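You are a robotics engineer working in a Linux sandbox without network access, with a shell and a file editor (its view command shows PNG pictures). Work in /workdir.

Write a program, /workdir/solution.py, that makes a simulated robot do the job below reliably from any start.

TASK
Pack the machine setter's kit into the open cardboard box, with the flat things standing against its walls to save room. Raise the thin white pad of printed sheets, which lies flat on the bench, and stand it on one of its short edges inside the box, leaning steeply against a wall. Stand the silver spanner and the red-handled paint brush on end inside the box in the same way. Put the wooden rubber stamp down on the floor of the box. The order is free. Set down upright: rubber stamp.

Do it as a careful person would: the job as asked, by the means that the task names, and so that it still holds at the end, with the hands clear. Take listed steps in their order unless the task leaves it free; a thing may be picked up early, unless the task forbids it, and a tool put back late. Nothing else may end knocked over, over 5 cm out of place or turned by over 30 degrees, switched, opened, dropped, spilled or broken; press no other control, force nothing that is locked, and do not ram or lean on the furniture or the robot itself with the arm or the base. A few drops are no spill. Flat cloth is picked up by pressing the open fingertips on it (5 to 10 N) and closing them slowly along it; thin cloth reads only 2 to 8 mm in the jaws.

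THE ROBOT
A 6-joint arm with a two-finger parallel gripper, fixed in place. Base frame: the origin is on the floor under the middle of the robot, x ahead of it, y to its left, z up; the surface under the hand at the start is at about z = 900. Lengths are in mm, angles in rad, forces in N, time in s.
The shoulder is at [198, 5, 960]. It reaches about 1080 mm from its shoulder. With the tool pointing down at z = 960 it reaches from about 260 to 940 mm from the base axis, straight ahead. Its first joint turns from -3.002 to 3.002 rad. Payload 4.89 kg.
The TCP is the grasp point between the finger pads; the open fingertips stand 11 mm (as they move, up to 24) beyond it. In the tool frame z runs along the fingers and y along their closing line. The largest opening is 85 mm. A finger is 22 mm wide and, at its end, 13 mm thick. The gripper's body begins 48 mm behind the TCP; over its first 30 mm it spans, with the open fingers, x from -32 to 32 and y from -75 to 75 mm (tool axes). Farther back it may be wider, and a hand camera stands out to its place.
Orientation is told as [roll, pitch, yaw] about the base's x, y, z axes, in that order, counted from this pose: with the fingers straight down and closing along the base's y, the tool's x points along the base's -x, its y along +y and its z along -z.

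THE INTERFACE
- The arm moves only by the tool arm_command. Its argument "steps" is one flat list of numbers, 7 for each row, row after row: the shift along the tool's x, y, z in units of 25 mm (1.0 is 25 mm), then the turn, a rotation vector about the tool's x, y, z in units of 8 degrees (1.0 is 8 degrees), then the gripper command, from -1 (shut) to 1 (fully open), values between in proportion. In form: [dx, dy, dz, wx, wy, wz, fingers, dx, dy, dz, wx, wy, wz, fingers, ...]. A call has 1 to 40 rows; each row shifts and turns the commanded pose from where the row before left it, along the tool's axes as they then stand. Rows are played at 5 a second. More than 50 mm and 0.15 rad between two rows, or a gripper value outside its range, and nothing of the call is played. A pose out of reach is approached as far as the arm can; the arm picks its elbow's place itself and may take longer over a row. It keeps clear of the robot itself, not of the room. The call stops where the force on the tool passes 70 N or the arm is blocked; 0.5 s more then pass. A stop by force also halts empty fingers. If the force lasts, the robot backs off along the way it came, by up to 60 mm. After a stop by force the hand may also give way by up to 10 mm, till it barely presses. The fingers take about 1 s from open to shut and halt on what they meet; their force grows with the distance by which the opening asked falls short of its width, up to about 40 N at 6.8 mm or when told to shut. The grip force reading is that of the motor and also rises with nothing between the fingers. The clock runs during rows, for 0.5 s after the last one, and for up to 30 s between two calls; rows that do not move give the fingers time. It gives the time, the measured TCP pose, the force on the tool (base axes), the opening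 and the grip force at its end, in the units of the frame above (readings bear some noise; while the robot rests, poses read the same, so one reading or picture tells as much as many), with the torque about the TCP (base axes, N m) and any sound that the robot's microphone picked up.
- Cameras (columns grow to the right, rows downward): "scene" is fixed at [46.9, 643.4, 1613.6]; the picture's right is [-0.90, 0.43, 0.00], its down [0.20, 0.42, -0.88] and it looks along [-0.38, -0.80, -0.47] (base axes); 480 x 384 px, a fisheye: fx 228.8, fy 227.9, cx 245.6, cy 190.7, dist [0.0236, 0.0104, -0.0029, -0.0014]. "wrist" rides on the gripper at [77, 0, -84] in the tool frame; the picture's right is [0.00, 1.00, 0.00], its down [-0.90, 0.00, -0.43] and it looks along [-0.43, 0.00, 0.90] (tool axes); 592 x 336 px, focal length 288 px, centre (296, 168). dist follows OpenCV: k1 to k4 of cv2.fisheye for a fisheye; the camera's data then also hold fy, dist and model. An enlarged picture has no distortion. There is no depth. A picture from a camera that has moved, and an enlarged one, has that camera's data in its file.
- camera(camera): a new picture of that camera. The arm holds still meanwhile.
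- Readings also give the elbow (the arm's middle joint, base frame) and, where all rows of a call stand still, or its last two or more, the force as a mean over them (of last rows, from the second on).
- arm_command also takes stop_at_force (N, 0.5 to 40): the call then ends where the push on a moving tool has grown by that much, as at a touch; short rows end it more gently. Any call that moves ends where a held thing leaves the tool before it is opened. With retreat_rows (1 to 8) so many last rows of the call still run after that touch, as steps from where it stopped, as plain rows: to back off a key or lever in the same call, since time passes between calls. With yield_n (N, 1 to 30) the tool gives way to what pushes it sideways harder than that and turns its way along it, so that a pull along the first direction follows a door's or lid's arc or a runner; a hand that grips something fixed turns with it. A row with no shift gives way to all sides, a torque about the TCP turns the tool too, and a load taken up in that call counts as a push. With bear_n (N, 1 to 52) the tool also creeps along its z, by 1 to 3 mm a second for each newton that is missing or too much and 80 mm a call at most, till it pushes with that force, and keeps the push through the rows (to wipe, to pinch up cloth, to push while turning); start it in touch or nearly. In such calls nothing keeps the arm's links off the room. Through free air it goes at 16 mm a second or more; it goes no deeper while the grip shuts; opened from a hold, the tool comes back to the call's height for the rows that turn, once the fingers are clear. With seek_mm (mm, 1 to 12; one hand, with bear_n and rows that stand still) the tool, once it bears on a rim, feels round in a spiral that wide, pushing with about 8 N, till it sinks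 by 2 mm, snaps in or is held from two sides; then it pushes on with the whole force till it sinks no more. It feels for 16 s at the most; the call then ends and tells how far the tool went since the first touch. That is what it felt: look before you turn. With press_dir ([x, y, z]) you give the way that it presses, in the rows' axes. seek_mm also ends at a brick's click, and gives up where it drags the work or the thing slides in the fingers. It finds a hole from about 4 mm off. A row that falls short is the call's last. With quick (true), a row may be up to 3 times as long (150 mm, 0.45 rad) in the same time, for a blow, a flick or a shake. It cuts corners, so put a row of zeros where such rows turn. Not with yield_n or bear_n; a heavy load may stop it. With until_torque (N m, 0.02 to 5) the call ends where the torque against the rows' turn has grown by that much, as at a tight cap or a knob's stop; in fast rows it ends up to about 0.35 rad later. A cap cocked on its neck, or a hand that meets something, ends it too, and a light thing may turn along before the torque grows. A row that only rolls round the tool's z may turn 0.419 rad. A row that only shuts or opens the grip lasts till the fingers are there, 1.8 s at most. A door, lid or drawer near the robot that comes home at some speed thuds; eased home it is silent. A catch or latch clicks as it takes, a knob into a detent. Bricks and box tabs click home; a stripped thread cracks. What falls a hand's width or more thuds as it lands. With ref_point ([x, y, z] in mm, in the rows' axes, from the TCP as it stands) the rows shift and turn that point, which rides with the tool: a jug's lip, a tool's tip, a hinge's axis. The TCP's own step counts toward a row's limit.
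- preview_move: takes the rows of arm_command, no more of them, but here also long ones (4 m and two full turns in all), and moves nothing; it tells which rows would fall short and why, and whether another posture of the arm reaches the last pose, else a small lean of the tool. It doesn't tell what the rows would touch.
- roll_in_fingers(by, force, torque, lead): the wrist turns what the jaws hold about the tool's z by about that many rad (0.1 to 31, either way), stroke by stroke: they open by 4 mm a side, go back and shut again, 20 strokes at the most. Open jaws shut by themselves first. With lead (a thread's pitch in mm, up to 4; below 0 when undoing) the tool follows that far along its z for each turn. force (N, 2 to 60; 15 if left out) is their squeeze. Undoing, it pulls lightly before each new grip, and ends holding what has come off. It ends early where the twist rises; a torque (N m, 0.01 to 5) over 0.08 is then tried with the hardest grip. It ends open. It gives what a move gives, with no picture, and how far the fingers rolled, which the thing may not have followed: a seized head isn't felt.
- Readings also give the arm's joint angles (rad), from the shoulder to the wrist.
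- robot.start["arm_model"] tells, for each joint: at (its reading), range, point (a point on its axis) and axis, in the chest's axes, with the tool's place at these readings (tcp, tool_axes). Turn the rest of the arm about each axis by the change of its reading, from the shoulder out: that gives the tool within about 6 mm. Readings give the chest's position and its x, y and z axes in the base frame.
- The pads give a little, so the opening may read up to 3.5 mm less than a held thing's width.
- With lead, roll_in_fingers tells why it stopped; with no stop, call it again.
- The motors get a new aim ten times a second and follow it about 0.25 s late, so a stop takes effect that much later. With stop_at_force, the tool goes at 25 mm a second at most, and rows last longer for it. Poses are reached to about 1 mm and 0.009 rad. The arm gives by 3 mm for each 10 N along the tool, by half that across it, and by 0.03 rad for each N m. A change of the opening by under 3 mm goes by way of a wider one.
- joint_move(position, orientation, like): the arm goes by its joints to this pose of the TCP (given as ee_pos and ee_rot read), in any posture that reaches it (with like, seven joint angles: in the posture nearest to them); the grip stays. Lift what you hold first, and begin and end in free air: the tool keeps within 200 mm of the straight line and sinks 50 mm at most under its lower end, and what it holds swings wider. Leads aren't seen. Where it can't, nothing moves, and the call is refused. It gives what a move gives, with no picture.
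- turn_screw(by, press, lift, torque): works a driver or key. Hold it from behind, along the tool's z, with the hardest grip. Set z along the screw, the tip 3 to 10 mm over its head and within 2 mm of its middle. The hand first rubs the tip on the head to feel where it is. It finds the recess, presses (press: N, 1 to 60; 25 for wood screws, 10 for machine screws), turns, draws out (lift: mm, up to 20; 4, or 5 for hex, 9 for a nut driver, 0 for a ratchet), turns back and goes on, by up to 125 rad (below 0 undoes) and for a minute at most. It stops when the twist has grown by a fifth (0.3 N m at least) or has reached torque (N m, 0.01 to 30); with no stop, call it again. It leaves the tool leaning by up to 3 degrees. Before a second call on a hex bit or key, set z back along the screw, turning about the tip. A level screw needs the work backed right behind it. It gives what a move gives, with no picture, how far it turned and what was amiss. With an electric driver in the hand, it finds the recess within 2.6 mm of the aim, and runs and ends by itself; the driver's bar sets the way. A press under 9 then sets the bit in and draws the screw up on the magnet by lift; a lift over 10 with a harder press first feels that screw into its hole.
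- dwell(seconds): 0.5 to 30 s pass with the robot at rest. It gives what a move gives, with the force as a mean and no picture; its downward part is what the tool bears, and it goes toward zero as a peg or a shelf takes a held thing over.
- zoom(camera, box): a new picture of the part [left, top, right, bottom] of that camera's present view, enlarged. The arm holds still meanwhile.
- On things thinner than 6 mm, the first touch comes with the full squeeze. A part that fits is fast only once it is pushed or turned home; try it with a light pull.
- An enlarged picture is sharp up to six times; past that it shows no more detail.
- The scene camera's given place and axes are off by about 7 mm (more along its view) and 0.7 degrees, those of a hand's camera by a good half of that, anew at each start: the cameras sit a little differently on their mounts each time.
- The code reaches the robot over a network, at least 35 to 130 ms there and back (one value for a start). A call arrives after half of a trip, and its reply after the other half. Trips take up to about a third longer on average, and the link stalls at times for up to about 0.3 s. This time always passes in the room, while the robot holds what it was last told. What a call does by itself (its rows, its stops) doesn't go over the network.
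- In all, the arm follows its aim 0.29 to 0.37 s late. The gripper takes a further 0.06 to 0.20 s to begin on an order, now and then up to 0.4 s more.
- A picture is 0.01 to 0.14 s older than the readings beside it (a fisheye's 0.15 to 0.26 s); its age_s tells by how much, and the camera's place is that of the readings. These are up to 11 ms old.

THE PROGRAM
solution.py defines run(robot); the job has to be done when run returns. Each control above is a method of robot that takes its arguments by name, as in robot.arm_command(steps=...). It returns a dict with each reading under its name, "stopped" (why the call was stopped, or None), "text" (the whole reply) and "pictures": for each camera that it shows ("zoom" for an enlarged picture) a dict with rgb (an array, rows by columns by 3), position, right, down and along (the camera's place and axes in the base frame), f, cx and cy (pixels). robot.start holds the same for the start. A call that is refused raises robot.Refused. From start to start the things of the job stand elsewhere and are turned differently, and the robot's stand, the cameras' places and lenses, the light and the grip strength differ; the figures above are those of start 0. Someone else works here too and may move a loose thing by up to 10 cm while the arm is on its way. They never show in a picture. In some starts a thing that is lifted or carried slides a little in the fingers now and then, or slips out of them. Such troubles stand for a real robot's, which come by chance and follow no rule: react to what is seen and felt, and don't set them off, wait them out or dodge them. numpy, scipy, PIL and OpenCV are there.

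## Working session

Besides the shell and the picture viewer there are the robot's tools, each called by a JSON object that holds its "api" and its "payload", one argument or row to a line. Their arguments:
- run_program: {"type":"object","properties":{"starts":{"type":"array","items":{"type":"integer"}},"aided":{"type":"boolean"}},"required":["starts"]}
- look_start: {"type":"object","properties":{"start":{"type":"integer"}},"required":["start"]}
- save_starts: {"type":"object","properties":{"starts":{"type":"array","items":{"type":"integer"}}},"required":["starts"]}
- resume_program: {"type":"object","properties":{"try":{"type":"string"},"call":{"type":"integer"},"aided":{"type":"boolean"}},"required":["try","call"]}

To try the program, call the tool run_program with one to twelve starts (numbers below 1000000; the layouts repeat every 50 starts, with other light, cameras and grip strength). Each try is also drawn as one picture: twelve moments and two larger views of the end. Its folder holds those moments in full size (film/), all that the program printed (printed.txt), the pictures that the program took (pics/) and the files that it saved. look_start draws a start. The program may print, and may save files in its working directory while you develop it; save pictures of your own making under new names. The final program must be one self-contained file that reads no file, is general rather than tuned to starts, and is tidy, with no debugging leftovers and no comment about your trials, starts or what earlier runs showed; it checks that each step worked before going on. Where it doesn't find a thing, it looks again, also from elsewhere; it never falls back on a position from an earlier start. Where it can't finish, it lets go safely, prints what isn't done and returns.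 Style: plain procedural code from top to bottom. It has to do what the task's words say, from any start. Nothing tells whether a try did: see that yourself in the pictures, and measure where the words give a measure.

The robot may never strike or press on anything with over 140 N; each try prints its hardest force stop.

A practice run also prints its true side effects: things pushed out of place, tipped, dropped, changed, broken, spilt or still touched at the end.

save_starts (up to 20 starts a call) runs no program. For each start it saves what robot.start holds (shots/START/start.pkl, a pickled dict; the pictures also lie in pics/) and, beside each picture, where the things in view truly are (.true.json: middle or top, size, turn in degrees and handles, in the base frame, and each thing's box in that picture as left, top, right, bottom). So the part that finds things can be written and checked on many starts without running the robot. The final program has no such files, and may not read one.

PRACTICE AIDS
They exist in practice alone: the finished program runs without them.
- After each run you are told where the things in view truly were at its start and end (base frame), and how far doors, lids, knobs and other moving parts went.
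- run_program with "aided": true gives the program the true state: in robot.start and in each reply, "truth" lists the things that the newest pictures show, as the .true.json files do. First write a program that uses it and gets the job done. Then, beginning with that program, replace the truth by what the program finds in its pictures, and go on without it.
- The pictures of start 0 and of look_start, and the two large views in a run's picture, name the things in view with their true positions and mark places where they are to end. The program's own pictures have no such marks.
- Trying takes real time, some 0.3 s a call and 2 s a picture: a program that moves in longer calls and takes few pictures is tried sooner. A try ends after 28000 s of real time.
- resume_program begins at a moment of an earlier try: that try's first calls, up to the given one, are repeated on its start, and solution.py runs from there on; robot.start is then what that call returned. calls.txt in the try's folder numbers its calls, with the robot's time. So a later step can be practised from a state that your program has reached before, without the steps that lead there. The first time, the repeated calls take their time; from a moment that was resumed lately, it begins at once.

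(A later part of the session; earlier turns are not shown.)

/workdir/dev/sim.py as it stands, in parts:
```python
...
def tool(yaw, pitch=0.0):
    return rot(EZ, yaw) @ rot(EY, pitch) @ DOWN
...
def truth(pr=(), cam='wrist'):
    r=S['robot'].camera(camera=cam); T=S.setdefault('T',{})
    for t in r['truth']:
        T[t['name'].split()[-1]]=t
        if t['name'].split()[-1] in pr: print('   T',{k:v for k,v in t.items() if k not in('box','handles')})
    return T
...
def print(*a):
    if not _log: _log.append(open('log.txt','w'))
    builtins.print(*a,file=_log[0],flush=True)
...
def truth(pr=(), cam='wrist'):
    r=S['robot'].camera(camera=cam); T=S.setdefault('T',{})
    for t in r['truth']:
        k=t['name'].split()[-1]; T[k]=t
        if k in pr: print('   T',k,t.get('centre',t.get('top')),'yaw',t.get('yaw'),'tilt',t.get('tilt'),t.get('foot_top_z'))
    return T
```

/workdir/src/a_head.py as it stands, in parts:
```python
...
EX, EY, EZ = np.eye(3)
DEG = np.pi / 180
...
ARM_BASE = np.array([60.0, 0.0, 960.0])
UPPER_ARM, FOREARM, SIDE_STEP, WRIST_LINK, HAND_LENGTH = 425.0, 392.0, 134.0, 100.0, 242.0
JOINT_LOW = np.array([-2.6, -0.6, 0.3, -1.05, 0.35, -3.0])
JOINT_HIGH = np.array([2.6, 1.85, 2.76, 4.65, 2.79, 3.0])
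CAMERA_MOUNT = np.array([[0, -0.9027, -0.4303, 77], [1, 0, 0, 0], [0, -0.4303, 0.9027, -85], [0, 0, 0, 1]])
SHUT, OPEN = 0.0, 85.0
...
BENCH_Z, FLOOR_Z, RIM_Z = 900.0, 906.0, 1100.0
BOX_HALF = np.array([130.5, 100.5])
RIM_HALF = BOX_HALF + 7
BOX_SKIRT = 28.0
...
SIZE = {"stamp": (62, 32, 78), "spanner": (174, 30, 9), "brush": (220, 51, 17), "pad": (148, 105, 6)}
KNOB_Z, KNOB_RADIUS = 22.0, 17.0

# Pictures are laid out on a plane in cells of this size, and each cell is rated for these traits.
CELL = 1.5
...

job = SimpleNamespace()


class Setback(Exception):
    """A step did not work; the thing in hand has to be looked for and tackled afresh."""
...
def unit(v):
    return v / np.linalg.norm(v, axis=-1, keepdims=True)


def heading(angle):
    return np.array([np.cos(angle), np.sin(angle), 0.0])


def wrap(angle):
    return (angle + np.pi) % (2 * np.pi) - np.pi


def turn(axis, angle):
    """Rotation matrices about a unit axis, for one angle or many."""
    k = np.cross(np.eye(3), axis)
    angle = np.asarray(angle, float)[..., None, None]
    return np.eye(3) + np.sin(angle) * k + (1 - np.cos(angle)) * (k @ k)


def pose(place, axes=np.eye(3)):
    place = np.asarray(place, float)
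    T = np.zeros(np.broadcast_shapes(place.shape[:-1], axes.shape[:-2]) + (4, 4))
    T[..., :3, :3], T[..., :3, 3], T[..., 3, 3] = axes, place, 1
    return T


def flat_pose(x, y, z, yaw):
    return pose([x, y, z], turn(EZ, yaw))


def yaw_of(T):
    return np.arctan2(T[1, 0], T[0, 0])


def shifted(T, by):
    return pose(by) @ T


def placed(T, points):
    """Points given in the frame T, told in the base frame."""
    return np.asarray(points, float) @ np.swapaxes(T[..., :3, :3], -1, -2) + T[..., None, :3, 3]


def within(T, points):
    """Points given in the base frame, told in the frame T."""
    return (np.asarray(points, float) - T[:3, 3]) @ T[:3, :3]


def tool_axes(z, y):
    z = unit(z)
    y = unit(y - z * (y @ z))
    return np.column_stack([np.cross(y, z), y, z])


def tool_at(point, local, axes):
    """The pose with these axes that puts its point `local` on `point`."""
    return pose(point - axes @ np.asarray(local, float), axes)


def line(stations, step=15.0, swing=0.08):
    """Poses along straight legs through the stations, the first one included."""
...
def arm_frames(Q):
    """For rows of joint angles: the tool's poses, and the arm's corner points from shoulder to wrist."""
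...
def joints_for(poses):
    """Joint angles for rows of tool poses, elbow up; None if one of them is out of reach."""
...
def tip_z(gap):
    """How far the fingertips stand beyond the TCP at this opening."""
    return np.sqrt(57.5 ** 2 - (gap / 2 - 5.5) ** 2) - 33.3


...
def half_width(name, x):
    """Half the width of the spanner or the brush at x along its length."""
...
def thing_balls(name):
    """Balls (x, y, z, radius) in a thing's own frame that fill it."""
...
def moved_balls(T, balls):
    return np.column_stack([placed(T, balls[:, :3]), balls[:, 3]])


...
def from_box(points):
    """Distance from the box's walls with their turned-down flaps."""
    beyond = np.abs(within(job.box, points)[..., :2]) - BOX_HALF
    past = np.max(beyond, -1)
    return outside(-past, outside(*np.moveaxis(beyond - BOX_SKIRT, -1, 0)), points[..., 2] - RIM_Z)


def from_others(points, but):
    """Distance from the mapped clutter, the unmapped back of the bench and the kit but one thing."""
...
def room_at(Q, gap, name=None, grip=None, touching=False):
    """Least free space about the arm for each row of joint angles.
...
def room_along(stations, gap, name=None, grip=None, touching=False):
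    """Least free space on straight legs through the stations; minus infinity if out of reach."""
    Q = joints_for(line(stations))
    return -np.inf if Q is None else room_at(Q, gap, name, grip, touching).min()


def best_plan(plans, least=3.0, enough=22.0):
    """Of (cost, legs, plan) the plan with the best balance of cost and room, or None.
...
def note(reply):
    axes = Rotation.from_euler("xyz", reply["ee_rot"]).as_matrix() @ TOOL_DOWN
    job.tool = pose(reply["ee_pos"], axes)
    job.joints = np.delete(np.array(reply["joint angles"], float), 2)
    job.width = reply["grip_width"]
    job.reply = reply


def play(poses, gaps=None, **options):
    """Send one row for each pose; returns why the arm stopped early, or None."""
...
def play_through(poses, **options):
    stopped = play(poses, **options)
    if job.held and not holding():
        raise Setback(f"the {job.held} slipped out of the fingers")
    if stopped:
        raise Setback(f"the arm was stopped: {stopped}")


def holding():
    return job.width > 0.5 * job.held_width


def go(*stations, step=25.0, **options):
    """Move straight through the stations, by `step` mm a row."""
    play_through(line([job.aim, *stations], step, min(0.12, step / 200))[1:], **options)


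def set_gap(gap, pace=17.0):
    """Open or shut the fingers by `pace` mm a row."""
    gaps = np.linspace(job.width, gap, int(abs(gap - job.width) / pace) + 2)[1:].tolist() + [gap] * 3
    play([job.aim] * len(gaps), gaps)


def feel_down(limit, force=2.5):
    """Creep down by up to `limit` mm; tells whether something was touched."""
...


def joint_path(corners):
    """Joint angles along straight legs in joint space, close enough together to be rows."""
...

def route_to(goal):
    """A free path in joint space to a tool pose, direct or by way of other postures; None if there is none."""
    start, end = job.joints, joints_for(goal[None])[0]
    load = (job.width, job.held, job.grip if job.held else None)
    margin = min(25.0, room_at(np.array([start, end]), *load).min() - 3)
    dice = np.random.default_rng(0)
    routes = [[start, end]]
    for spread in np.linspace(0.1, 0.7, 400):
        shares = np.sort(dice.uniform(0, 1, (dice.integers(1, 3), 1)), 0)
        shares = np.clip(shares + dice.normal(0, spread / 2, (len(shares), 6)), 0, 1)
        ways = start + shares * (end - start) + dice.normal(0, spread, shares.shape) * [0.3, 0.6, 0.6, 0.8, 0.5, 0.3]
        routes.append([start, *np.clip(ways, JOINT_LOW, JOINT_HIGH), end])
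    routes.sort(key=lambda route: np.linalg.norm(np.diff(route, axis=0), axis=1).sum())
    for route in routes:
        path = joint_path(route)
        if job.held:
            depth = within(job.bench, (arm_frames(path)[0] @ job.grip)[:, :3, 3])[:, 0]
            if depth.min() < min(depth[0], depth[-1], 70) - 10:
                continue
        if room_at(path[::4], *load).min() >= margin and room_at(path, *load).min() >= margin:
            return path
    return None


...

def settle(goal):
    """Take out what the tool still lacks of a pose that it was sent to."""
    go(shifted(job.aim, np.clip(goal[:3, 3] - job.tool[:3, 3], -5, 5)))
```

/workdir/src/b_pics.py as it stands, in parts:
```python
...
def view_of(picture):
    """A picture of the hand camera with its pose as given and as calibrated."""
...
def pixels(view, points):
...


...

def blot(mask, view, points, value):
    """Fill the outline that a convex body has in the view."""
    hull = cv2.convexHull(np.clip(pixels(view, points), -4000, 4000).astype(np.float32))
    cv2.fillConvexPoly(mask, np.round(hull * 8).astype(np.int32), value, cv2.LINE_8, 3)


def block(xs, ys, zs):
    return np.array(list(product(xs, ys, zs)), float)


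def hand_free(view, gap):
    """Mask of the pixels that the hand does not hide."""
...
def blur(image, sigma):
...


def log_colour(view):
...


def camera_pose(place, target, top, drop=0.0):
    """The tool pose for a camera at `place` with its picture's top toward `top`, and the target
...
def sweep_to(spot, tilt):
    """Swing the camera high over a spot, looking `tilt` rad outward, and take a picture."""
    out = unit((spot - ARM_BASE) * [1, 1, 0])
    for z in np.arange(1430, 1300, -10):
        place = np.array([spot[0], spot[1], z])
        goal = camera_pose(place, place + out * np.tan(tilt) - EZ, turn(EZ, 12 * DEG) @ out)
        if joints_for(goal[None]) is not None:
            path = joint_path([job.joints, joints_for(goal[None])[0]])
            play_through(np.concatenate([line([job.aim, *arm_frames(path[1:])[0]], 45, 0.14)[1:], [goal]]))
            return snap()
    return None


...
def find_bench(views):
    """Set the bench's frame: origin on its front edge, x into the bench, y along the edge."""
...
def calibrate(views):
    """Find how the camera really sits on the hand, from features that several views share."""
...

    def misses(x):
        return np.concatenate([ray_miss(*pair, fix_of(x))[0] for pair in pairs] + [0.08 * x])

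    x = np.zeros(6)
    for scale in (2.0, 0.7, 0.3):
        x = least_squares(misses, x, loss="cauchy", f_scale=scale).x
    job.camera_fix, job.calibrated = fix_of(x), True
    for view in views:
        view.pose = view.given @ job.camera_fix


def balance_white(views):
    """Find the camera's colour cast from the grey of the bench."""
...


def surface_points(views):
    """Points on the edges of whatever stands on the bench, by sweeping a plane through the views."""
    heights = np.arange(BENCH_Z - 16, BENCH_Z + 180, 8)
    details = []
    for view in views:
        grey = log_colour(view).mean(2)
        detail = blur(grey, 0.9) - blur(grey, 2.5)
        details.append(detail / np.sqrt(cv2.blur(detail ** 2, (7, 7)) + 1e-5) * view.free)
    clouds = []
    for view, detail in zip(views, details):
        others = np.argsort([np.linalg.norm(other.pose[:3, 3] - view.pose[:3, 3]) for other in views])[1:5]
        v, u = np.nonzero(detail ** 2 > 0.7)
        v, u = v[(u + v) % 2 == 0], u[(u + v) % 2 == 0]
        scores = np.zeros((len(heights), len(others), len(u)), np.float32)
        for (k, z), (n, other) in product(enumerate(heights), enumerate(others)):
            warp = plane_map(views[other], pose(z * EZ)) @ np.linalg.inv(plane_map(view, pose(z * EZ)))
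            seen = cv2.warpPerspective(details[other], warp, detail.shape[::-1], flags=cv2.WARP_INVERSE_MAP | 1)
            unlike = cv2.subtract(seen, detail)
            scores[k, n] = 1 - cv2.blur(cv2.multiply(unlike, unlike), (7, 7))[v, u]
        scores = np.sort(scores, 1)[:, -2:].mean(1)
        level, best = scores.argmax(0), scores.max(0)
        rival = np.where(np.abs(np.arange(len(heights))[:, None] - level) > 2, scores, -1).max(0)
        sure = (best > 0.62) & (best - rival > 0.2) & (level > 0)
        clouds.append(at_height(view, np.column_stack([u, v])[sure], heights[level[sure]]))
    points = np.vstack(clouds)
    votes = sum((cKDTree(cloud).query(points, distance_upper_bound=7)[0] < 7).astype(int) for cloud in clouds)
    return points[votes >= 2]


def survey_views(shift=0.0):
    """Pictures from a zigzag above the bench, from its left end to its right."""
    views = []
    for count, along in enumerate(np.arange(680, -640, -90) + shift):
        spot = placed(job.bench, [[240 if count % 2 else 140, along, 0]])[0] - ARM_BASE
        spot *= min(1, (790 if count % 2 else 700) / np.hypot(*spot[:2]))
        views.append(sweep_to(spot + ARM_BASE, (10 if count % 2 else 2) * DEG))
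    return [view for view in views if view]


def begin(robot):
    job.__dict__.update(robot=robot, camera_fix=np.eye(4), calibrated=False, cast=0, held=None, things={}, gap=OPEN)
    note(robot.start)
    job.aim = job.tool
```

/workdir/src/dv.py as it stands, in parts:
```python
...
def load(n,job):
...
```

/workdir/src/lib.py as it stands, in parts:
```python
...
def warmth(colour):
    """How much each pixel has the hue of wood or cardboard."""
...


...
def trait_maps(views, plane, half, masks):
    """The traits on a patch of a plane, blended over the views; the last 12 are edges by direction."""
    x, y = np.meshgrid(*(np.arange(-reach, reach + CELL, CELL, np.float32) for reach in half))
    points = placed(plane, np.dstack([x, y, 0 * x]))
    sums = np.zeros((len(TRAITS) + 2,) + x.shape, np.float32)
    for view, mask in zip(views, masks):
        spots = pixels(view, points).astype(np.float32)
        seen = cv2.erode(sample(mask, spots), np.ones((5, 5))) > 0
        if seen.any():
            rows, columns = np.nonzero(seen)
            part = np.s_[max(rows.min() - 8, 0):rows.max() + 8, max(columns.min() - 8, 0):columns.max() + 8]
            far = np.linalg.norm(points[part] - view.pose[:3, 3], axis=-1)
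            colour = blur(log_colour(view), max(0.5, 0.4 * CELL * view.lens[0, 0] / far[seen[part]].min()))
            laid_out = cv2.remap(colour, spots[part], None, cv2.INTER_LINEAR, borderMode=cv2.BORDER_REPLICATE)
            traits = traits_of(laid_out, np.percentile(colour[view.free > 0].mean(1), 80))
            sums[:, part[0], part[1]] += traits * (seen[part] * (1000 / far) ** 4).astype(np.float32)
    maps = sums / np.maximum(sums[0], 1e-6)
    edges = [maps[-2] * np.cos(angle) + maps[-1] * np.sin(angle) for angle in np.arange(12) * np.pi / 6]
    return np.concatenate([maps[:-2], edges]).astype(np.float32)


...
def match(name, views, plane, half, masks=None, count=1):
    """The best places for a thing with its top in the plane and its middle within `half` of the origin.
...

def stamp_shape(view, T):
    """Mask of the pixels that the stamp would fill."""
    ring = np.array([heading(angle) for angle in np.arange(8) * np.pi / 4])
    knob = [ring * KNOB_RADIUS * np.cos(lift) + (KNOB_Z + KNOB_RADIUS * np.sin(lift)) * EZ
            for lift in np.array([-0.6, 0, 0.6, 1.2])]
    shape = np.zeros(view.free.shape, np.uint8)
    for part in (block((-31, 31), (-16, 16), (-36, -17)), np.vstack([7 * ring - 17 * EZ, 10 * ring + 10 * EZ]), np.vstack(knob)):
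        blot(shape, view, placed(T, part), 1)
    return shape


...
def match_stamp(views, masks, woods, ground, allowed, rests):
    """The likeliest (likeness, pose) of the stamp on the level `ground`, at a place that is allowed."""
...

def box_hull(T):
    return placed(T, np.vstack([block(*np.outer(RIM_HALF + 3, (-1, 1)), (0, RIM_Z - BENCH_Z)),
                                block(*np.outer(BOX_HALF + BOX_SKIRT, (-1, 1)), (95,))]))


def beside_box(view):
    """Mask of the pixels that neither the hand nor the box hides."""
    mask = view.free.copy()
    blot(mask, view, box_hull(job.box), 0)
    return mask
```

```bash
cd /workdir && python - <<'EOF'
s=open('src/a_head.py').read()
s=s.replace("-1.05, 0.35, -3.0])","-1.05, 0.35, -3.02])").replace("4.65, 2.79, 3.0])","4.65, 2.79, 3.02])")
old=s[s.index("def route_to(goal):"):s.index("def settle(goal):")]
new='''def clear_path(path):
    """Whether the arm keeps its distance from everything along a path; it may be closer at the ends."""
    load = (job.width, job.held, job.grip if job.held else None)
    way = np.cumsum(np.linalg.norm(np.diff(path, axis=0, prepend=path[:1]), axis=1))
    first, last = room_at(path[[0, -1]], *load) - 2
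    margin = np.minimum(np.minimum(first + 40 * way, last + 40 * (way[-1] - way)), 22)
    return all(np.all(room_at(path[::every], *load) >= margin[::every]) for every in (5, 1))


def route_to(goal):
    """A free path in joint space to a tool pose, direct or by way of other postures; None if there is none."""
    start, end = job.joints, joints_for(goal[None])[0]
    dice = np.random.default_rng(0)
    routes = [[start, end]]
    for spread in np.linspace(0.1, 0.7, 400):
        shares = np.sort(dice.uniform(0, 1, (dice.integers(1, 3), 1)), 0)
        shares = np.clip(shares + dice.normal(0, spread / 2, (len(shares), 6)), 0, 1)
        ways = start + shares * (end - start) + dice.normal(0, spread, shares.shape) * [0.3, 0.6, 0.6, 0.8, 0.5, 0.3]
        routes.append([start, *np.clip(ways, JOINT_LOW, JOINT_HIGH), end])
    routes.sort(key=lambda route: np.linalg.norm(np.diff(route, axis=0), axis=1).sum())
    for route in routes:
        path = joint_path(route)
        if job.held:
            depth = within(job.bench, (arm_frames(path)[0] @ job.grip)[:, :3, 3])[:, 0]
            if depth.min() < min(depth[0], depth[-1], 70) - 10:
                continue
        if clear_path(path):
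            return path
    return None


def follow(path, goal):
    play_through(np.concatenate([line([job.aim, *arm_frames(path[1:])[0]], 45, 0.14)[1:], [goal]]))


def travel(goal):
    """Go to a tool pose through free air, rising first if there is no way from here."""
    for _ in range(4):
        path = route_to(goal)
        if path is not None:
            return follow(path, goal)
        higher = shifted(job.aim, 60 * EZ)
        if joints_for(higher[None]) is None:
            break
        go(higher)
    raise Setback("there is no free way for the arm")


'''
s=s.replace(old,new)
open('src/a_head.py','w').write(s)

s=open('src/b_pics.py').read()
old=s[s.index("def blot("):s.index("def block(")]
s=s.replace(old,'''def blot(mask, view, points, value):
    """Fill the outline that a convex body has in the view."""
    points = points[within(view.pose, points)[:, 2] > 10]
    if len(points) > 2:
        hull = cv2.convexHull(pixels(view, points).astype(np.float32))
        cv2.fillConvexPoly(mask, np.round(hull * 8).astype(np.int32), value, cv2.LINE_8, 3)


''')
s=s.replace('''            path = joint_path([job.joints, joints_for(goal[None])[0]])
            play_through(np.concatenate([line([job.aim, *arm_frames(path[1:])[0]], 45, 0.14)[1:], [goal]]))
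''','''            follow(joint_path([job.joints, joints_for(goal[None])[0]]), goal)
''')
s=s.replace("def surface_points(views):","def surface_points(views, masks):")
s=s.replace('''    for view in views:
        grey = log_colour(view).mean(2)''','''    for view, mask in zip(views, masks):
        grey = log_colour(view).mean(2)''').replace("+ 1e-5) * view.free)","+ 1e-5) * mask)")
s=s.replace("[[240 if count % 2 else 140, along, 0]]","[[240 if count % 2 else 130, along, 0]]").replace("(10 if count % 2 else 2) * DEG","(4 if count % 2 else -7) * DEG")
s=s[:s.index("def begin(robot):")].rstrip()+"\n"
open('src/b_pics.py','w').write(s)

s=open('src/c_find.py').read()
s=s[:s.index("def box_hull(T):")]+'''def beside_box(view):
    """Mask of the pixels that neither the hand nor the box hides."""
    across = np.linspace(-1, 1, 9)
    walls = block(*np.outer(RIM_HALF + 3, across), np.linspace(0, RIM_Z - BENCH_Z, 6))
    flaps = block(*np.outer(BOX_HALF + BOX_SKIRT, across), [95])
    mask = view.free.copy()
    blot(mask, view, placed(job.box, np.vstack([walls, flaps])), 0)
    return mask
'''
open('src/c_find.py','w').write(s)
EOF
cat > src/d_1know.py <<'EOF'


# ---------------------------------------------------------------- keeping track of the bench

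def on_bench(points, margin=0.0):
    depth, along = np.moveaxis(within(job.bench, points)[..., :2], -1, 0)
    return (depth > margin) & (along > job.bench_ends[0] + margin) & (along < job.bench_ends[1] - margin)


def map_clutter():
    """Keep of the surveyed points those that belong to neither the box nor the kit, as columns on the bench."""
    keep = from_box(job.points) > 6
    for name, T in job.things.items():
        balls = moved_balls(T, thing_balls(name))
        gaps, nearest = cKDTree(balls[:, :2]).query(job.points[:, :2])
        keep &= (gaps - balls[nearest, 3] > 11) | (job.points[:, 2] > balls[:, 2].max() + 30)
    job.points = job.points[keep]
    cells = np.unique(np.round(job.points / [4, 4, 8]), axis=0) * [4, 4, 8]
    columns = np.vstack([cells - drop * EZ for drop in range(0, 190, 8)])
    job.clutter = cKDTree(np.unique(columns[columns[:, 2] > BENCH_Z], axis=0))


def spot(name, views, middle, half):
    """The pose of a thing of the kit on the bench within `half` of the frame `middle`, or None."""
    masks = [beside_box(view) for view in views]
    if name == "stamp":
        def allowed(point):
            return on_bench(point, -10) and np.all(np.abs(within(middle, point)[:2]) < np.add(half, 20))
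        woods = [warmth(blur(log_colour(view), 0.7)) for view in views]
        likeness, T = match_stamp(views, masks, woods, BENCH_Z, allowed, STAMP_RESTS)
    else:
        plane = flat_pose(*middle[:2, 3], BENCH_Z + FACE_Z[name], yaw_of(middle))
        likeness, _, T = match(name, views, plane, half, masks)[0]
        T[2, 3] = BENCH_Z + SIZE[name][2] / 2
    log("spot", name, likeness, T)
    return T if likeness > SURE[name] else None


def spot_box(views, middle, half):
    likeness, _, T = match("box", views, flat_pose(*middle[:2, 3], RIM_Z, yaw_of(middle)), half)[0]
    log("spot", "box", likeness, T)
    if likeness < SURE["box"]:
        return None
    return flat_pose(*T[:2, 3], BENCH_Z, yaw_of(middle) + wrap(2 * (yaw_of(T) - yaw_of(middle))) / 2)


def whole_bench():
    return job.bench @ pose([260, job.bench_ends.mean(), 0]), (260, np.ptp(job.bench_ends) / 2)


def survey():
    """Find the bench, the box, the kit and the clutter."""
    job.gap = SHUT
    for azimuth in (0, 0.5, -0.5):
        views = [sweep_to(620 * heading(azimuth), -6 * DEG)]
        if find_bench(views):
            break
    else:
        raise Setback("the bench was not found")
    job.box = None
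    for shift in (0, 45):
        views += survey_views(shift)
        calibrate(views)
        balance_white(views)
        for view in views:
            view.free = hand_free(view, SHUT)
        find_bench(views)
        job.box = spot_box(views, *whole_bench())
        if job.box is not None:
            break
    else:
        raise Setback("the box was not found")
    for name in SIZE:
        T = spot(name, views, *whole_bench())
        if T is not None:
            job.things[name] = T
    points = surface_points(views, [beside_box(view) for view in views])
    points = points[(points[:, 2] > BENCH_Z + 10) & on_bench(points, -12)]
    job.points = points[cKDTree(points).query(points, 14)[0][:, -1] < 9]
    map_clutter()


def look_at(target, height, square=None, aside=np.zeros(3)):
    """A picture of a point from about so high above it, if possible with the picture's top along `square`."""
    inward = unit((ARM_BASE - target) * [1, 1, 0])
    plans = []
    for lower, nearer, top in product((0, 40, 80), (0, 35, 100, 200, 300), np.arange(12) * np.pi / 6):
        top = top + (0 if square is None else square)
        goal = camera_pose(target + aside + (height - lower) * EZ + nearer * inward, target, heading(top), 9 * DEG)
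        Q = joints_for(goal[None])
        if Q is not None:
            askew = 0 if square is None else abs(np.sin(top - square))
            cost = lower / 10 + nearer / 8 + 7 * askew + 1.5 * np.linalg.norm(Q[0] - job.joints)
            plans.append((cost, [([goal], job.width, job.held, job.grip if job.held else None)], goal))
    goal = best_plan(plans, 15, 30)
    if goal is None:
        raise Setback("there is no place to look from")
    travel(goal)
    return snap()


def check_box():
    """Look down into the box and bring its pose, and that of what is in it, up to date."""
    for height in (330, 330, 380):
        view = look_at(job.box[:3, 3] + (RIM_Z - BENCH_Z) * EZ, height, yaw_of(job.box) + np.pi / 2)
        box = spot_box([view], job.box, (130, 130))
        if box is not None:
            change, moved = box @ np.linalg.inv(job.box), np.linalg.norm(box[:2, 3] - job.box[:2, 3])
            job.things.update({name: change @ job.things[name] for name in job.packed})
            job.box = box
            if moved < 25:
                return view
    raise Setback("the box was not found again")


def search(name):
    """Look for a thing round its last place, then all over the bench."""
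    last = job.things.get(name)
    T = None
    if last is not None:
        T = spot(name, [look_at(last[:3, 3], 460)], last, (220, 220))
    if T is None:
        look_at(placed(job.bench, [[150, 500, 0]])[0], 520)
        T = spot(name, survey_views(job.dice.uniform(-45, 45)), *whole_bench())
    if T is None:
        raise Setback(f"the {name} was not found")
    job.things[name] = T
    map_clutter()


def look_again(name):
    """Look at a thing from just over it; tells whether it is still about where it was thought to be."""
    last = job.things[name]
    T = spot(name, [snap()], last, (60, 60))
    if T is None:
        search(name)
        return False
    if name in ("pad", "stamp") and T[:3, 0] @ last[:3, 0] < 0 and T[2, 2] > 0.9:
        T = T @ pose([0, 0, 0], turn(EZ, np.pi))
    job.things[name] = T
    return np.linalg.norm(T[:3, 3] - last[:3, 3]) < 12 and T[:3, 0] @ last[:3, 0] > (0.9 if name == "stamp" else 0.99)
EOF
cat > src/d_2plan.py <<'EOF'


# ---------------------------------------------------------------- planning

def slanted(toward, tilt, camera_up=True):
    """Tool axes that lean `tilt` from straight down toward a level direction, with the fingers level."""
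    side = np.cross(EZ, toward)
    return tool_axes(toward * np.sin(tilt) - EZ * np.cos(tilt), -side if camera_up else side)


def stamp_grasps(T):
    """Ways to take the upright stamp by its knob: (cost, kind of grip, tool pose in the stamp's frame)."""
    for tilt, azimuth in product((0, 18, 30, 40), np.arange(24) * np.pi / 12):
        askew = abs(np.sin(azimuth))
        grasp = tool_at(KNOB_Z * EZ, [0, 0, -1], slanted(heading(azimuth), tilt * DEG))
        yield tilt / 4 + 4 * askew, (tilt, round(askew)), grasp


def end_grasps(name):
    """Ways to take the spanner or the brush near one end, with the tool slanted toward the other."""
    for (end, at, cost), tilt, camera_up in product(HOLDS[name], (40, 33, 47), (True, False)):
        corner = [-11 if camera_up else 11, 0, tip_z(open_for(name, at))]
        grasp = tool_at(np.array([at, 0, -SIZE[name][2] / 2]), corner, slanted(end * EX, tilt * DEG, camera_up))
        yield cost + abs(tilt - 40) / 2 + (0 if camera_up else 14), (end, tilt, camera_up), grasp


def open_for(name, x):
    return 62.0 if name == "stamp" else 2 * half_width(name, x) + 25


def wall_spots():
    """Places at the foot of the box's walls: (outward direction, point, whether the wall is a long one, offset)."""
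    for wall in range(4):
        out = heading(yaw_of(job.box) + wall * np.pi / 2)
        middle = job.box[:3, 3] + out * BOX_HALF[wall % 2] + (FLOOR_Z - BENCH_Z) * EZ
        for offset in (0, 15, -15, 30, -30, 42, -42) if wall % 2 else (0, 12, -12):
            yield out, middle + offset * np.cross(EZ, out), wall % 2 == 1, offset


def leaning(name, foot, out, lean, end=1, face=1):
    """The pose of a thing that stands on its `end` with its lower edge at `foot`, leaning outward."""
    up, inward = EZ * np.cos(lean) + out * np.sin(lean), EZ * np.sin(lean) - out * np.cos(lean)
    axes = np.column_stack([-end * up, np.cross(face * inward, -end * up), face * inward])
    return pose(foot + up * SIZE[name][0] / 2 + inward * SIZE[name][2] / 2, axes)


def plan_stand(grip, least):
    """Where to set the stamp down: tool poses from over the box to the floor."""
    plans = []
    for x, y, yaw in product((0, 20, -20, 40, -40), (0, 15, -15), np.arange(24) * np.pi / 12):
        T = job.box @ flat_pose(x, y, FLOOR_Z - BENCH_Z + SIZE["stamp"][2] / 2, yaw)
        low = T @ np.linalg.inv(grip)
        way = [shifted(low, 225 * EZ), low]
        cost = abs(x) / 8 + abs(y) / 3 + 6 * abs(np.sin(yaw))
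        plans.append((cost, [(way, 55, "stamp", grip, True)], SimpleNamespace(way=way, rest=T)))
    return best_plan(plans, least)


def plan_lean(name, grip, least):
    """Where to lean the spanner or the brush: tool poses from over the box to the wall, and away again."""
    end = np.sign(grip[:3, 0] @ grip[:3, 3])
    reach = min(SIZE[name][0] * np.sin(LEAN), (RIM_Z - FLOOR_Z) * np.tan(LEAN))
    gap = 2 * half_width(name, np.linalg.inv(grip)[0, 3]) + 14
    plans = []
    for out, point, long_wall, offset in wall_spots():
        rest = leaning(name, point - out * (reach + 2.5), out, LEAN, end)
        low = rest @ np.linalg.inv(grip)
        way = [shifted(low, 225 * EZ - 32 * out), shifted(low, 90 * EZ - 32 * out), shifted(low, 10 * EZ), low]
        back = shifted(low, -42 * low[:3, 2])
        away = [low, back, shifted(back, 130 * EZ)]
        cost = abs(offset) / 10 + (0 if long_wall else 12) + crowding(point, 110)
        plans.append((cost, [(way, gap, name, grip, True), (away, gap, name, None, True)],
                      SimpleNamespace(way=way, away=away, gap=gap, rest=rest, out=out)))
    return best_plan(plans, least)


def crowding(point, within_mm):
    """A cost for standing near what already leans in the box."""
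    return sum(max(0, within_mm - np.linalg.norm(job.things[name][:2, 3] - point[:2])) / 3
               for name in job.packed if name != "stamp")


def tip_over(foot, out, side):
    """Tool poses in which the inner finger tips the pad from leaning inward to past upright, and withdraws."""
    axes = tool_axes(out * np.sin(PAD_TILT) - EZ * np.cos(PAD_TILT), side * out)
    poses = []
    for share in np.linspace(0, 1, 8):
        lean = PAD_TILT - share * (PAD_TILT + 7 * DEG)
        tip = foot - 3 * out + (EZ * np.cos(lean) - out * np.sin(lean)) * (122 + 12 * share)
        poses.append(tool_at(tip, [0, -side * PAD_GAP / 2, tip_z(PAD_GAP)], axes))
    return poses + [shifted(poses[-1], 25 * EZ), shifted(poses[-1], 130 * EZ)]


def plan_pad(grip, least):
    """Where to lean the pad: it goes down tilted away from the wall, which leaves room for the hand."""
    plans = []
    for (out, point, long_wall, offset), side in product(wall_spots(), (1, -1)):
        foot = point - PAD_FOOT * out
        axes = tool_axes(out * np.sin(PAD_TILT) - EZ * np.cos(PAD_TILT), side * out)
        low = tool_at(foot + EZ, placed(grip, [[SIZE["pad"][0] / 2, 0, 0]])[0], axes)
        way = [shifted(low, 225 * EZ - 10 * out), shifted(low, 12 * EZ), low]
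        rest = leaning("pad", foot + 3 * out, out, np.arcsin((PAD_FOOT - 3) / SIZE["pad"][0]))
        cost = abs(offset) / 10 + (6 if long_wall else 0) + crowding(point, 110)
        legs = [(way, PAD_GAP, "pad", grip, True), (tip_over(foot, out, side), PAD_GAP, "pad", None, True)]
        plans.append((cost, legs, SimpleNamespace(way=way, rest=rest, out=out, side=side)))
    return best_plan(plans, least)


def plan_place(name, grip, least):
    if name == "stamp":
        return plan_stand(grip, least)
    return plan_pad(grip, least) if name == "pad" else plan_lean(name, grip, least)


def plan_grasp(name, T, least, dearest=np.inf):
    """The best tool pose, in the thing's frame, that can take it at T and also put it into the box."""
    plans = []
    for cost, kind, grasp in stamp_grasps(T) if name == "stamp" else end_grasps(name):
        gap = open_for(name, grasp[0, 3])
        legs = [([T @ grasp, shifted(T @ grasp, HOVER * EZ)], gap, name, np.linalg.inv(grasp), True)]
        if cost <= dearest:
            plans.append((cost, legs, (kind, grasp)))
    while (choice := best_plan(plans, least)) is not None:
        if plan_place(name, np.linalg.inv(choice[1]), least) is not None:
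            return choice[1]
        plans = [plan for plan in plans if plan[2][0] != choice[0]]
    return None


def presses(name):
    """Ways to put both fingertips on a flat thing: (cost, tool pose in the thing's frame)."""
    top, across = (3 * EZ, EX) if name == "pad" else (EZ, EY)
    for tilt, side, camera_up in product((0, 15, 28), (1, -1), (True, False)):
        if tilt or camera_up:
            edge = 0 if tilt == 0 else -11 if camera_up else 11
            axes = slanted(side * across, tilt * DEG, camera_up)
            yield tilt / 4 + (0 if camera_up else 8), tool_at(top, [edge, 0, tip_z(PRESS_GAP)], axes)


def pinch_way(T, side):
    """Tool poses that bring the jaws round the pad's overhanging end and raise it into line with them."""
    along = T[:3, 0]
    z, up = along * np.cos(PINCH) - EZ * np.sin(PINCH), along * np.sin(PINCH) + EZ * np.cos(PINCH)
    axes, length = tool_axes(z, side * up), SIZE["pad"][0]
    far_end = T[:3, 3] + along * length / 2 - 3 * EZ
    poses = []
    for share in np.linspace(0, 1, 6):
        slope = share * (PINCH - 5.5 * DEG)
        near_end = far_end - length * (along * np.cos(slope) - EZ * np.sin(slope))
        poses.append(tool_at(near_end, [0, side * (5 * (1 - share) - PINCH_GAP / 2), tip_z(PINCH_GAP) - 28], axes))
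    back = shifted(poses[0], -45 * z)
    return [shifted(back, 90 * EZ), back] + poses


def pad_grip(side):
    return pose([0, 0, 73.5], np.column_stack([EZ, side * EX, side * EY]))


def plan_pinch(T, least):
    """The tool's way to pinch the pad where it lies, with the pad's x pointing onto the bench; or None."""
    plans = []
    for side in (1, -1):
        way = pinch_way(T, side)
        lifted = shifted(way[-1], 40 * EZ + 40 * T[:3, 0])
        legs = [(way, PINCH_GAP, "pad", None, True), ([way[-1], lifted], 6, "pad", pad_grip(side), True)]
        plans.append((0, legs, SimpleNamespace(way=way, lifted=lifted, grip=pad_grip(side))))
    return best_plan(plans, least)


def slide_goals(name):
    """Where a thing might be slid to, nearest first: the pad over the edge, the others into the open."""
    T = job.things[name]
    alongs = np.arange(job.bench_ends[0] + 120, job.bench_ends[1] - 120, 35)
    if name == "pad":
        goals = [(abs(yaw) / 4, job.bench @ flat_pose(26 * np.cos(yaw * DEG), along, T[2, 3] - BENCH_Z, (yaw + flip) * DEG))
                 for along, yaw, flip in product(alongs, (0, 15, -15, 25, -25), (0, 180))]
    else:
        goals = [(0, job.bench @ flat_pose(depth, along, T[2, 3] - BENCH_Z, yaw))
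                 for depth, along, yaw in product((100, 150, 200), alongs[::2], np.arange(12) * np.pi / 6)]
    goals = [(cost + np.linalg.norm(goal[:3, 3] - T[:3, 3]) / 30 + 3 * abs(wrap(yaw_of(goal) - yaw_of(T))), goal)
             for cost, goal in goals]
    return sorted(goals, key=lambda entry: entry[0])


def inward_pad(T):
    return T if T[:3, 0] @ job.bench[:3, 0] > 0 else T @ pose([0, 0, 0], turn(EZ, np.pi))


def slides_freely(name, stations):
    """Whether a thing that slides through these poses stays on the bench and clear of everything."""
    poses, balls = line(stations), thing_balls(name)
    points = placed(poses, balls[:, :3])
    room = (np.minimum(from_box(points), from_others(points, name)) - balls[:, 3]).min(1)
    return np.all(room >= np.minimum(room[0] - 1.5 + np.arange(len(room)), 12))


def plan_slide(name, least):
    """How to slide a thing to where it can be taken: (tool pose in its frame, its poses on the way), or None."""
    T = job.things[name]
    usable = [(cost, press) for cost, press in presses(name)
              if room_along([T @ press, shifted(T @ press, HOVER * EZ)], PRESS_GAP, name, None, True) >= least]
    for _, goal in slide_goals(name)[:260] if usable else []:
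        if from_box(goal[:3, 3]) < 90:
            continue
        ways = [[T, goal]] + [[T, pose(T[:3, 3] + share * (goal[:3, 3] - T[:3, 3]), axes), goal]
                              for share, axes in ((0.6, T[:3, :3]), (0.0, goal[:3, :3]))]
        ways = [way for way in ways if slides_freely(name, way)]
        if not ways:
            continue
        if name == "pad":
            if plan_pinch(inward_pad(goal), least + 8) is None:
                continue
        elif plan_grasp(name, goal, least + 8, 5) is None:
            continue
        plans = [(cost + 2 * len(way), [(list(line(way) @ press) + [shifted(goal @ press, 130 * EZ)], PRESS_GAP, name, None, True)],
                  (press, way)) for (cost, press), way in product(usable, ways)]
        choice = best_plan(plans, least)
        if choice is not None:
            return choice
    return None
EOF
cat > src/d_3act.py <<'EOF'


# ---------------------------------------------------------------- handling

def lowest_tip():
    """The height of the lowest corner of the fingertips."""
    return placed(job.tool, block((-11, 11), (-job.width / 2, job.width / 2), [tip_z(job.width)]))[:, 2].min()


def touch_down(goal, level):
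    """Bring the fingertips down on a surface; tells whether it was at the expected level."""
    go(shifted(goal, 22 * EZ))
    if play(line([job.aim, shifted(goal, 4 * EZ)], 4.0)[1:], stop_at_force=4) is None:
        feel_down(9)
    log("touch", lowest_tip() - level)
    return abs(lowest_tip() - level) < 2.5


def rise(by):
    """Go straight up by as much of this as the arm can."""
    for height in np.linspace(by, by / 4, 4):
        if joints_for(shifted(job.aim, height * EZ)[None]) is not None:
            return go(shifted(job.aim, height * EZ))


def slide(name, press, way):
    """Slide a flat thing along the bench under the fingertips."""
    job.gap = PRESS_GAP
    travel(shifted(job.things[name] @ press, HOVER * EZ))
    if not look_again(name):
        return
    start = job.things[name]
    if touch_down(start @ press, (start @ press @ [0, 0, 0, 1])[2] - (job.aim[2, 3] - lowest_tip())):
        play([job.aim] * 4, bear_n=8, press_dir=list(-job.aim[2, :3]))
        poses = line([start] + way[1:], 10, 0.05)[1:] @ press
        poses[:, 2, 3] = job.aim[2, 3]
        for first in range(0, len(poses), 40):
            if play(poses[first:first + 40], bear_n=8, press_dir=list(-job.aim[2, :3])):
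                break
        job.things[name] = job.tool @ np.linalg.inv(press)
    go(shifted(job.aim, 12 * EZ), step=5)
    rise(120)
    look_again(name)


def take(name, grasp):
    """Grip the stamp, the spanner or the brush and lift it; tells whether it is in the hand."""
    job.gap = open_for(name, grasp[0, 3])
    travel(shifted(job.things[name] @ grasp, HOVER * EZ))
    if not look_again(name):
        return False
    goal = job.things[name] @ grasp
    if name == "stamp":
        width = 2 * KNOB_RADIUS
        there = play(line([job.aim, goal], 6)[1:], stop_at_force=4) is None
    else:
        width = job.gap - 25
        there = touch_down(goal, BENCH_Z)
        go(shifted(job.aim, (0.7 - (tip_z(width) - tip_z(job.gap)) * goal[2, 2]) * EZ))
    gap = job.gap
    if there:
        set_gap(SHUT, 8)
        log("shut", job.width, width)
    if not there or abs(job.width - width) > 6:
        set_gap(gap)
        rise(HOVER)
        look_again(name)
        return False
    job.held, job.held_width, job.grip = name, job.width, np.linalg.inv(job.tool) @ job.things[name]
    log("held", snap())
    go(shifted(job.aim, 15 * EZ), step=5)
    go(shifted(job.aim, (HOVER - 15) * EZ), step=12)
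    log("lifted", snap())
    return True


def pinch(plan):
    """Pinch the pad's overhanging end and lift it; tells whether it is in the hand."""
    job.gap = PINCH_GAP
    travel(plan.way[0])
    go(plan.way[1])
    log("prepinch", snap())
    go(plan.way[2], step=8)
    go(*plan.way[3:], step=6)
    set_gap(SHUT, 4)
    log("shut", job.width, 6)
    if abs(job.width - SIZE["pad"][2]) > 3:
        set_gap(PINCH_GAP, 6)
        go(*plan.way[::-1], step=10)
        search("pad")
        return False
    job.held, job.held_width, job.grip = "pad", job.width, plan.grip
    log("held", snap())
    go(plan.lifted, step=10)
    log("lifted", snap())
    return True


def overhangs(T):
    """Whether the pad lies with one end far enough over the edge to be pinched."""
    T = inward_pad(T)
    slant = T[:3, 0] @ job.bench[:3, 0]
    return slant > 0.85 and 8 < within(job.bench, T[:3, 3])[0] / slant < 34


def pick_up(name):
    """Get a thing from the bench into the hand, sliding it to a better place first where that is needed."""
    if name not in job.things:
        search(name)
    for _ in range(6):
        T = job.things[name]
        for least, dearest in ((10, 8), (4, np.inf)):
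            if name == "pad":
                plan = plan_pinch(inward_pad(T), least) if overhangs(T) else None
            else:
                plan = plan_grasp(name, T, least, np.inf if name == "stamp" else dearest)
            if plan is not None:
                if pinch(plan) if name == "pad" else take(name, plan):
                    return
                break
            plan = plan_slide(name, least) if name in ("pad", "spanner") else None
            if plan is not None:
                slide(name, *plan)
                break
        else:
            raise Setback(f"the hand has no room to take the {name}")
    raise Setback(f"the {name} could not be gripped")


def let_go(gap, pace=3.0):
    job.things[job.held], job.held = job.tool @ job.grip, None
    set_gap(gap, pace)


def put_in(name):
    """Carry the held thing into the box and leave it there."""
    plan = plan_place(name, job.grip, 10) or plan_place(name, job.grip, 3)
    if plan is None:
        raise Setback(f"the box has no room for the {name}")
    travel(plan.way[0])
    log("over", snap())
    go(*plan.way[1:-1], shifted(plan.way[-1], 8 * EZ))
    touched = feel_down(22, 2.0)
    log("floor", touched, job.tool[2, 3] - plan.way[-1][2, 3], snap())
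    if name == "stamp":
        let_go(55)
        go(plan.way[0])
    elif name == "pad":
        foot = job.tool[:3, 3] + job.tool[:3, 2] * (FLOOR_Z + 1 - job.tool[2, 3]) / job.tool[2, 2]
        foot[2] = FLOOR_Z
        let_go(PAD_GAP)
        poses = tip_over(foot, plan.out, plan.side)
        go(*poses[1:-1], step=5)
        go(poses[-1])
    else:
        let_go(plan.gap)
        go(shifted(job.aim, plan.away[1][:3, 3] - plan.away[0][:3, 3]), step=10)
        go(plan.away[2])
    job.things[name] = plan.rest
    job.packed.append(name)


def run(robot):
    job.__dict__.update(robot=robot, camera_fix=np.eye(4), calibrated=False, cast=0, held=None, things={}, packed=[],
                        gap=OPEN, dice=np.random.default_rng(1))
    note(robot.start)
    job.aim = job.tool
    survey()
    check_box()
    for name in ("stamp", "brush", "spanner", "pad"):
        for _ in range(3):
            try:
                pick_up(name)
                put_in(name)
                job.gap = OPEN
                check_box()
                break
            except Setback as setback:
                log("setback", name, str(setback), snap())
                if job.held and holding():
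                    return
                if job.held:
                    job.things[name], job.held = job.tool @ job.grip, None
                    job.things[name] = flat_pose(*job.things[name][:2, 3], BENCH_Z, 0)
                    try:
                        rise(100)
                        search(name)
                    except Setback as setback:
                        log("setback", name, str(setback))
                        break
EOF
python - <<'EOF'
s=open('/workdir/src/a_head.py').read()
s=s.replace('''# Pictures are laid''','''# How things are held: the end that will stand on the floor, the place of the grip, and a cost.
HOLDS = {"spanner": ((1, -53, 0), (-1, 30, 10)), "brush": ((1, -72, 0), (-1, 35, 10))}
HOVER = 70.0
LEAN = 14 * DEG
PRESS_GAP, PINCH_GAP, PINCH = 58.0, 44.0, 28 * DEG
PAD_GAP, PAD_FOOT, PAD_TILT = 18.0, 41.0, 20 * DEG

# Pictures are laid''')
s=s.replace('''job = SimpleNamespace()
''','''FACE_Z = {"spanner": 4, "brush": 10, "pad": 6}
SURE = {"box": 0.4, "stamp": 0.6, "spanner": 0.5, "brush": 0.55, "pad": 0.55}

job = SimpleNamespace()
''')
open('/workdir/src/a_head.py','w').write(s)
s=open('/workdir/src/c_find.py').read()
s=s.replace('''def stamp_shape(view, T):''','''STAMP_RESTS = [pose(39 * EZ), pose(16.5 * EZ, turn(EX, 89 * DEG)), pose(24 * EZ, turn(EY, 103 * DEG))]


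def stamp_shape(view, T):''')
open('/workdir/src/c_find.py','w').write(s)
EOF
cat > src/x_dev.py <<'EOF'


# ---- development wrapper
import pickle, time, traceback
NAMES={"pad of moulding recipe sheets":"pad","open cardboard box":"box","carton":"floor","spanner":"spanner","paint brush":"brush","rubber stamp":"stamp"}
DEV=SimpleNamespace(views=[],truth={},lines=[],others={},n=0)
def tp(t): return np.array(t.get('centre',t.get('top')),float)
def snap():
    r=job.robot.camera(camera="wrist"); v=view_of(r["pictures"]["wrist"]); v.truth=r.get('truth'); v.width=job.width
    v.n=len(DEV.views); DEV.views.append(v); v.held=job.held; v.grip=getattr(job,'grip',None); v.box=getattr(job,'box',None); v.things=dict(job.things); v.packed=list(job.packed)
    v.tr={}
    for t in v.truth or []:
        k=NAMES.get(t['name'])
        if k:
            old=DEV.truth.get(k); DEV.truth[k]=t; v.tr[k]=t
            if old is not None and k!=job.held and k!='floor' and np.linalg.norm(tp(t)-tp(old))>2.5: log('MOVED',k,tp(old),old.get('yaw'),'->',tp(t),t.get('yaw'),'tilt',t.get('tilt'),'pic',v.n)
    return v
def fmt(a):
    if isinstance(a,SimpleNamespace):
        s=f'pic{a.n} w={a.width}'
        t=a.tr.get(a.held)
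        if t: s+=f" inhand {within(a.tool,tp(t)).round(1)} model {a.grip[:3,3].round(1)} tilt {t.get('tilt')} z {t.get('foot_top_z')}"
        return s
    if isinstance(a,np.ndarray): return str(a.round(1)) if a.shape!=(4,4) else f'[{a[0,3]:.1f} {a[1,3]:.1f} {a[2,3]:.1f} y{np.degrees(yaw_of(a)):.1f}]'
    if isinstance(a,(float,np.floating)): return f'{a:.2f}'
    return str(a)
def log(*a):
    s=' '.join(fmt(x) for x in a)
    if a[0]=='spot' and a[3] is not None:
        t=DEV.truth.get('floor' if a[1]=='box' else a[1]); m=180 if a[1] in('box','stamp') else 360
        if t: s+=f" err {within(flat_pose(*tp(t),t['yaw']*DEG),a[3][:3,3])[:2].round(1)} {(np.degrees(yaw_of(a[3]))-t['yaw']+m/2)%m-m/2:.1f}"
        s+=f' pic{len(DEV.views)-1}'
    DEV.lines.append(f"{job.reply['t']:6.1f} {s}")
_run=run
def run(robot):
    t0=time.process_time()
    try: _run(robot)
    except Exception: log('CRASH',traceback.format_exc())
    log('cpu',time.process_time()-t0)
    open('log.txt','w').write('\n'.join(DEV.lines)+'\n')
    st={k:v for k,v in job.__dict__.items() if k not in('robot','reply','dbg')}
    pickle.dump(dict(views=DEV.views,job=st),open('dump.pkl','wb'))
    for l in DEV.lines:
        if 'CRASH' in l or 'setback' in l: print(l[-300:])
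    print({k:(t.get('tilt'),t.get('foot_top_z')) for k,t in DEV.truth.items() if k in SIZE})
EOF
cat > src/mk.sh <<'EOF'
cd /workdir/src && cat a_head.py b_pics.py c_find.py d_*.py > core.py && (cat core.py; echo; echo 'def log(*a): pass') > lib.py && cat core.py ${1:-x_dev.py} > ../solution.py && python -m py_compile ../solution.py
EOF
sh src/mk.sh
cat > src/t7.py <<'EOF'
from dv import *
from lib import *
def d(T): return None if T is None else (T[:3,3].round().tolist(), round(np.degrees(np.arccos(-T[2,2]))), 'camup' if T[2,0]>=-1e-6 else 'camdown')
for n in sys.argv[1:]:
    views,pts,tr=load(n,job)
    t=tr.get('floor') or tr['box']; c=t.get('centre',t.get('top')); job.box=flat_pose(c[0],c[1],900,np.radians(t['yaw']))
    job.things={k:flat_pose(*tr[k]['centre'],np.radians(tr[k]['yaw'])) for k in SIZE}; job.packed=[]
    points=pts[(pts[:,2]>910)&on_bench(pts,-12)]; job.points=points[cKDTree(points).query(points,14)[0][:,-1]<9]
    job.points=job.points[(from_box(job.points)>25)&(np.abs(within(job.box,job.points)[:,:2])>BOX_HALF).any(1)]
    map_clutter()
    for name in ('stamp','brush','spanner','pad'):
        t0=time.time(); T=job.things[name]; o=f'{n} {name} '
        g=None if name=='pad' else plan_grasp(name,T,10,np.inf if name=='stamp' else 8)
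        if g is None and name in('pad','spanner'):
            s=plan_slide(name,10) or plan_slide(name,4)
            o+=f'slide {None if s is None else (d(s[0]),[(within(job.bench,w[:3,3])[:2].round().tolist(),round(np.degrees(yaw_of(w)-yaw_of(job.bench)))) for w in s[1]])} '
            if s and name=='spanner': g=plan_grasp(name,s[1][-1],10,8)
        if g is None and name!='pad': g=plan_grasp(name,T,4); o+='second '
        o+=f'grasp {d(g)} '
        grip=pad_grip(1) if name=='pad' else None if g is None else np.linalg.inv(g)
        if grip is not None:
            p=plan_place(name,grip,10) or plan_place(name,grip,3)
            o+=f'place {None if p is None else within(job.box,p.rest[:3,3]).round()}'
            if p: job.things[name]=p.rest; job.packed.append(name)
        print(o,round(time.time()-t0,1),flush=True)
EOF
python src/t7.py 9 27 20 23 43 12 17 5 0 28
```

```text
9 stamp second grasp ([-0.0, -1.0, 21.0], 40, 'camup') place [-40. -15.  45.] 7.1
9 brush second grasp ([36.0, 0.0, 10.0], 40, 'camup') place [ 98.  -0. 115.] 0.3
9 spanner slide (([0.0, -6.0, 22.0], 15, 'camdown'), [([279.0, 581.0], -181), ([200.0, 563.0], 120)]) grasp ([-62.0, 0.0, 19.0], 47, 'camup') place [-0. 73. 92.] 0.8
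9 pad slide (([0.0, 0.0, 22.0], 0, 'camup'), [([192.0, 218.0], 39), ([26.0, 213.0], 0)]) grasp None place None 1.1
27 stamp grasp ([0.0, 0.0, 21.0], 0, 'camup') place [ 0.  0. 45.] 0.2
27 brush grasp ([-77.0, 0.0, 14.0], 40, 'camup') place [ 98.   0. 115.] 0.3
27 spanner slide None second grasp ([36.0, 0.0, 20.0], 40, 'camup') place [-103.    0.   92.] 0.3
27 pad slide (([-6.0, 0.0, 24.0], 15, 'camup'), [([85.0, 307.0], 77), ([26.0, 342.0], 0)]) grasp None place None 1.5
20 stamp grasp ([0.0, 0.0, 21.0], 0, 'camup') place [ 0.  0. 45.] 0.3
20 brush second grasp ([36.0, 0.0, 10.0], 40, 'camup') place [ 98.   0. 115.] 0.7
20 spanner slide (([0.0, -1.0, 23.0], 28, 'camdown'), [([174.0, 836.0], 131), ([150.0, 827.0], 120)]) grasp ([-59.0, 0.0, 20.0], 40, 'camup') place [-103.    0.   92.] 0.6
20 pad slide (([0.0, 0.0, 22.0], 0, 'camup'), [([92.0, 331.0], -126), ([26.0, 337.0], 180)]) grasp None place None 2.8
23 stamp grasp ([0.0, 0.0, 21.0], 0, 'camup') place [ 0.  0. 45.] 0.2
23 brush second grasp None  0.1
23 spanner grasp ([-59.0, 0.0, 20.0], 40, 'camup') place [103.   0.  92.] 0.4
23 pad slide (([-1.0, 0.0, 25.0], 28, 'camup'), [([98.0, 265.0], 98), ([55.0, 268.0], 98), ([26.0, 270.0], 180)]) grasp None place None 2.3
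43 stamp grasp ([0.0, 0.0, 21.0], 0, 'camup') place [ 0.  0. 45.] 0.2
43 brush grasp ([-74.0, 0.0, 15.0], 33, 'camup') place [-98.  -0. 115.] 0.4
43 spanner slide (([0.0, 0.0, 20.0], 0, 'camup'), [([79.0, 504.0], -56), ([150.0, 444.0], -90)]) grasp ([-62.0, 0.0, 19.0], 47, 'camup') place [-30.  73.  92.] 4.9
43 pad slide (([0.0, 0.0, 22.0], 0, 'camup'), [([195.0, 113.0], 200), ([26.0, 304.0], 180)]) grasp None place None 2.7
12 stamp grasp ([0.0, 0.0, 21.0], 0, 'camup') place [ 0.  0. 45.] 0.1
12 brush second grasp ([36.0, 0.0, 10.0], 40, 'camdown') place [-30. -68. 115.] 0.3
12 spanner slide (([0.0, 0.0, 20.0], 0, 'camup'), [([125.0, 765.0], -63), ([150.0, 724.0], -30)]) grasp ([-59.0, 0.0, 20.0], 40, 'camup') place [103.  -0.  92.] 0.5
12 pad slide (([0.0, 0.0, 22.0], 0, 'camup'), [([137.0, 181.0], 132), ([26.0, 269.0], -180)]) grasp None place None 2.2
17 stamp second grasp None  0.2
17 brush grasp ([-77.0, 0.0, 14.0], 40, 'camup') place [ -0.  68. 115.] 0.1
17 spanner grasp ([-59.0, 0.0, 20.0], 40, 'camup') place [103.  -0.  92.] 0.3
17 pad slide (([0.0, 0.0, 22.0], 0, 'camup'), [([59.0, 349.0], 178), ([26.0, 347.0], 180)]) grasp None place None 1.8
5 stamp grasp ([0.0, 0.0, 21.0], 0, 'camup') place [ 0.  0. 45.] 0.2
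5 brush grasp ([-77.0, 0.0, 14.0], 40, 'camup') place [ 98.   0. 115.] 0.3
5 spanner grasp ([-59.0, 0.0, 20.0], 40, 'camup') place [-103.    0.   92.] 0.4
5 pad slide (([0.0, 0.0, 22.0], 0, 'camup'), [([63.0, 352.0], 12), ([26.0, 367.0], 0)]) grasp None place None 1.7
0 stamp grasp ([0.0, 0.0, 21.0], 0, 'camup') place [ 0.  0. 45.] 0.1
0 brush grasp ([-77.0, 0.0, 14.0], 40, 'camup') place [-98.   0. 115.] 0.3
0 spanner slide (([0.0, 0.0, 20.0], 0, 'camup'), [([117.0, 723.0], 171), ([100.0, 705.0], 120)]) grasp ([-62.0, 0.0, 19.0], 47, 'camup') place [-30.  73.  92.] 1.5
0 pad slide (([0.0, 0.0, 22.0], 0, 'camup'), [([74.0, 294.0], -109), ([26.0, 285.0], 180)]) grasp None place None 2.0
28 stamp second grasp ([0.0, -0.0, 21.0], 40, 'camup') place [-40.  15.  45.] 9.3
28 brush second grasp None  0.1
28 spanner slide (([0.0, -1.0, 23.0], 28, 'camdown'), [([93.0, 816.0], 173), ([100.0, 825.0], 120)]) grasp ([-59.0, 0.0, 20.0], 40, 'camup') place [103.  -0.  92.] 0.7
28 pad slide (([0.0, 0.0, 22.0], 0, 'camup'), [([44.0, 350.0], -90), ([26.0, 335.0], 0)]) grasp None place None 1.4
```

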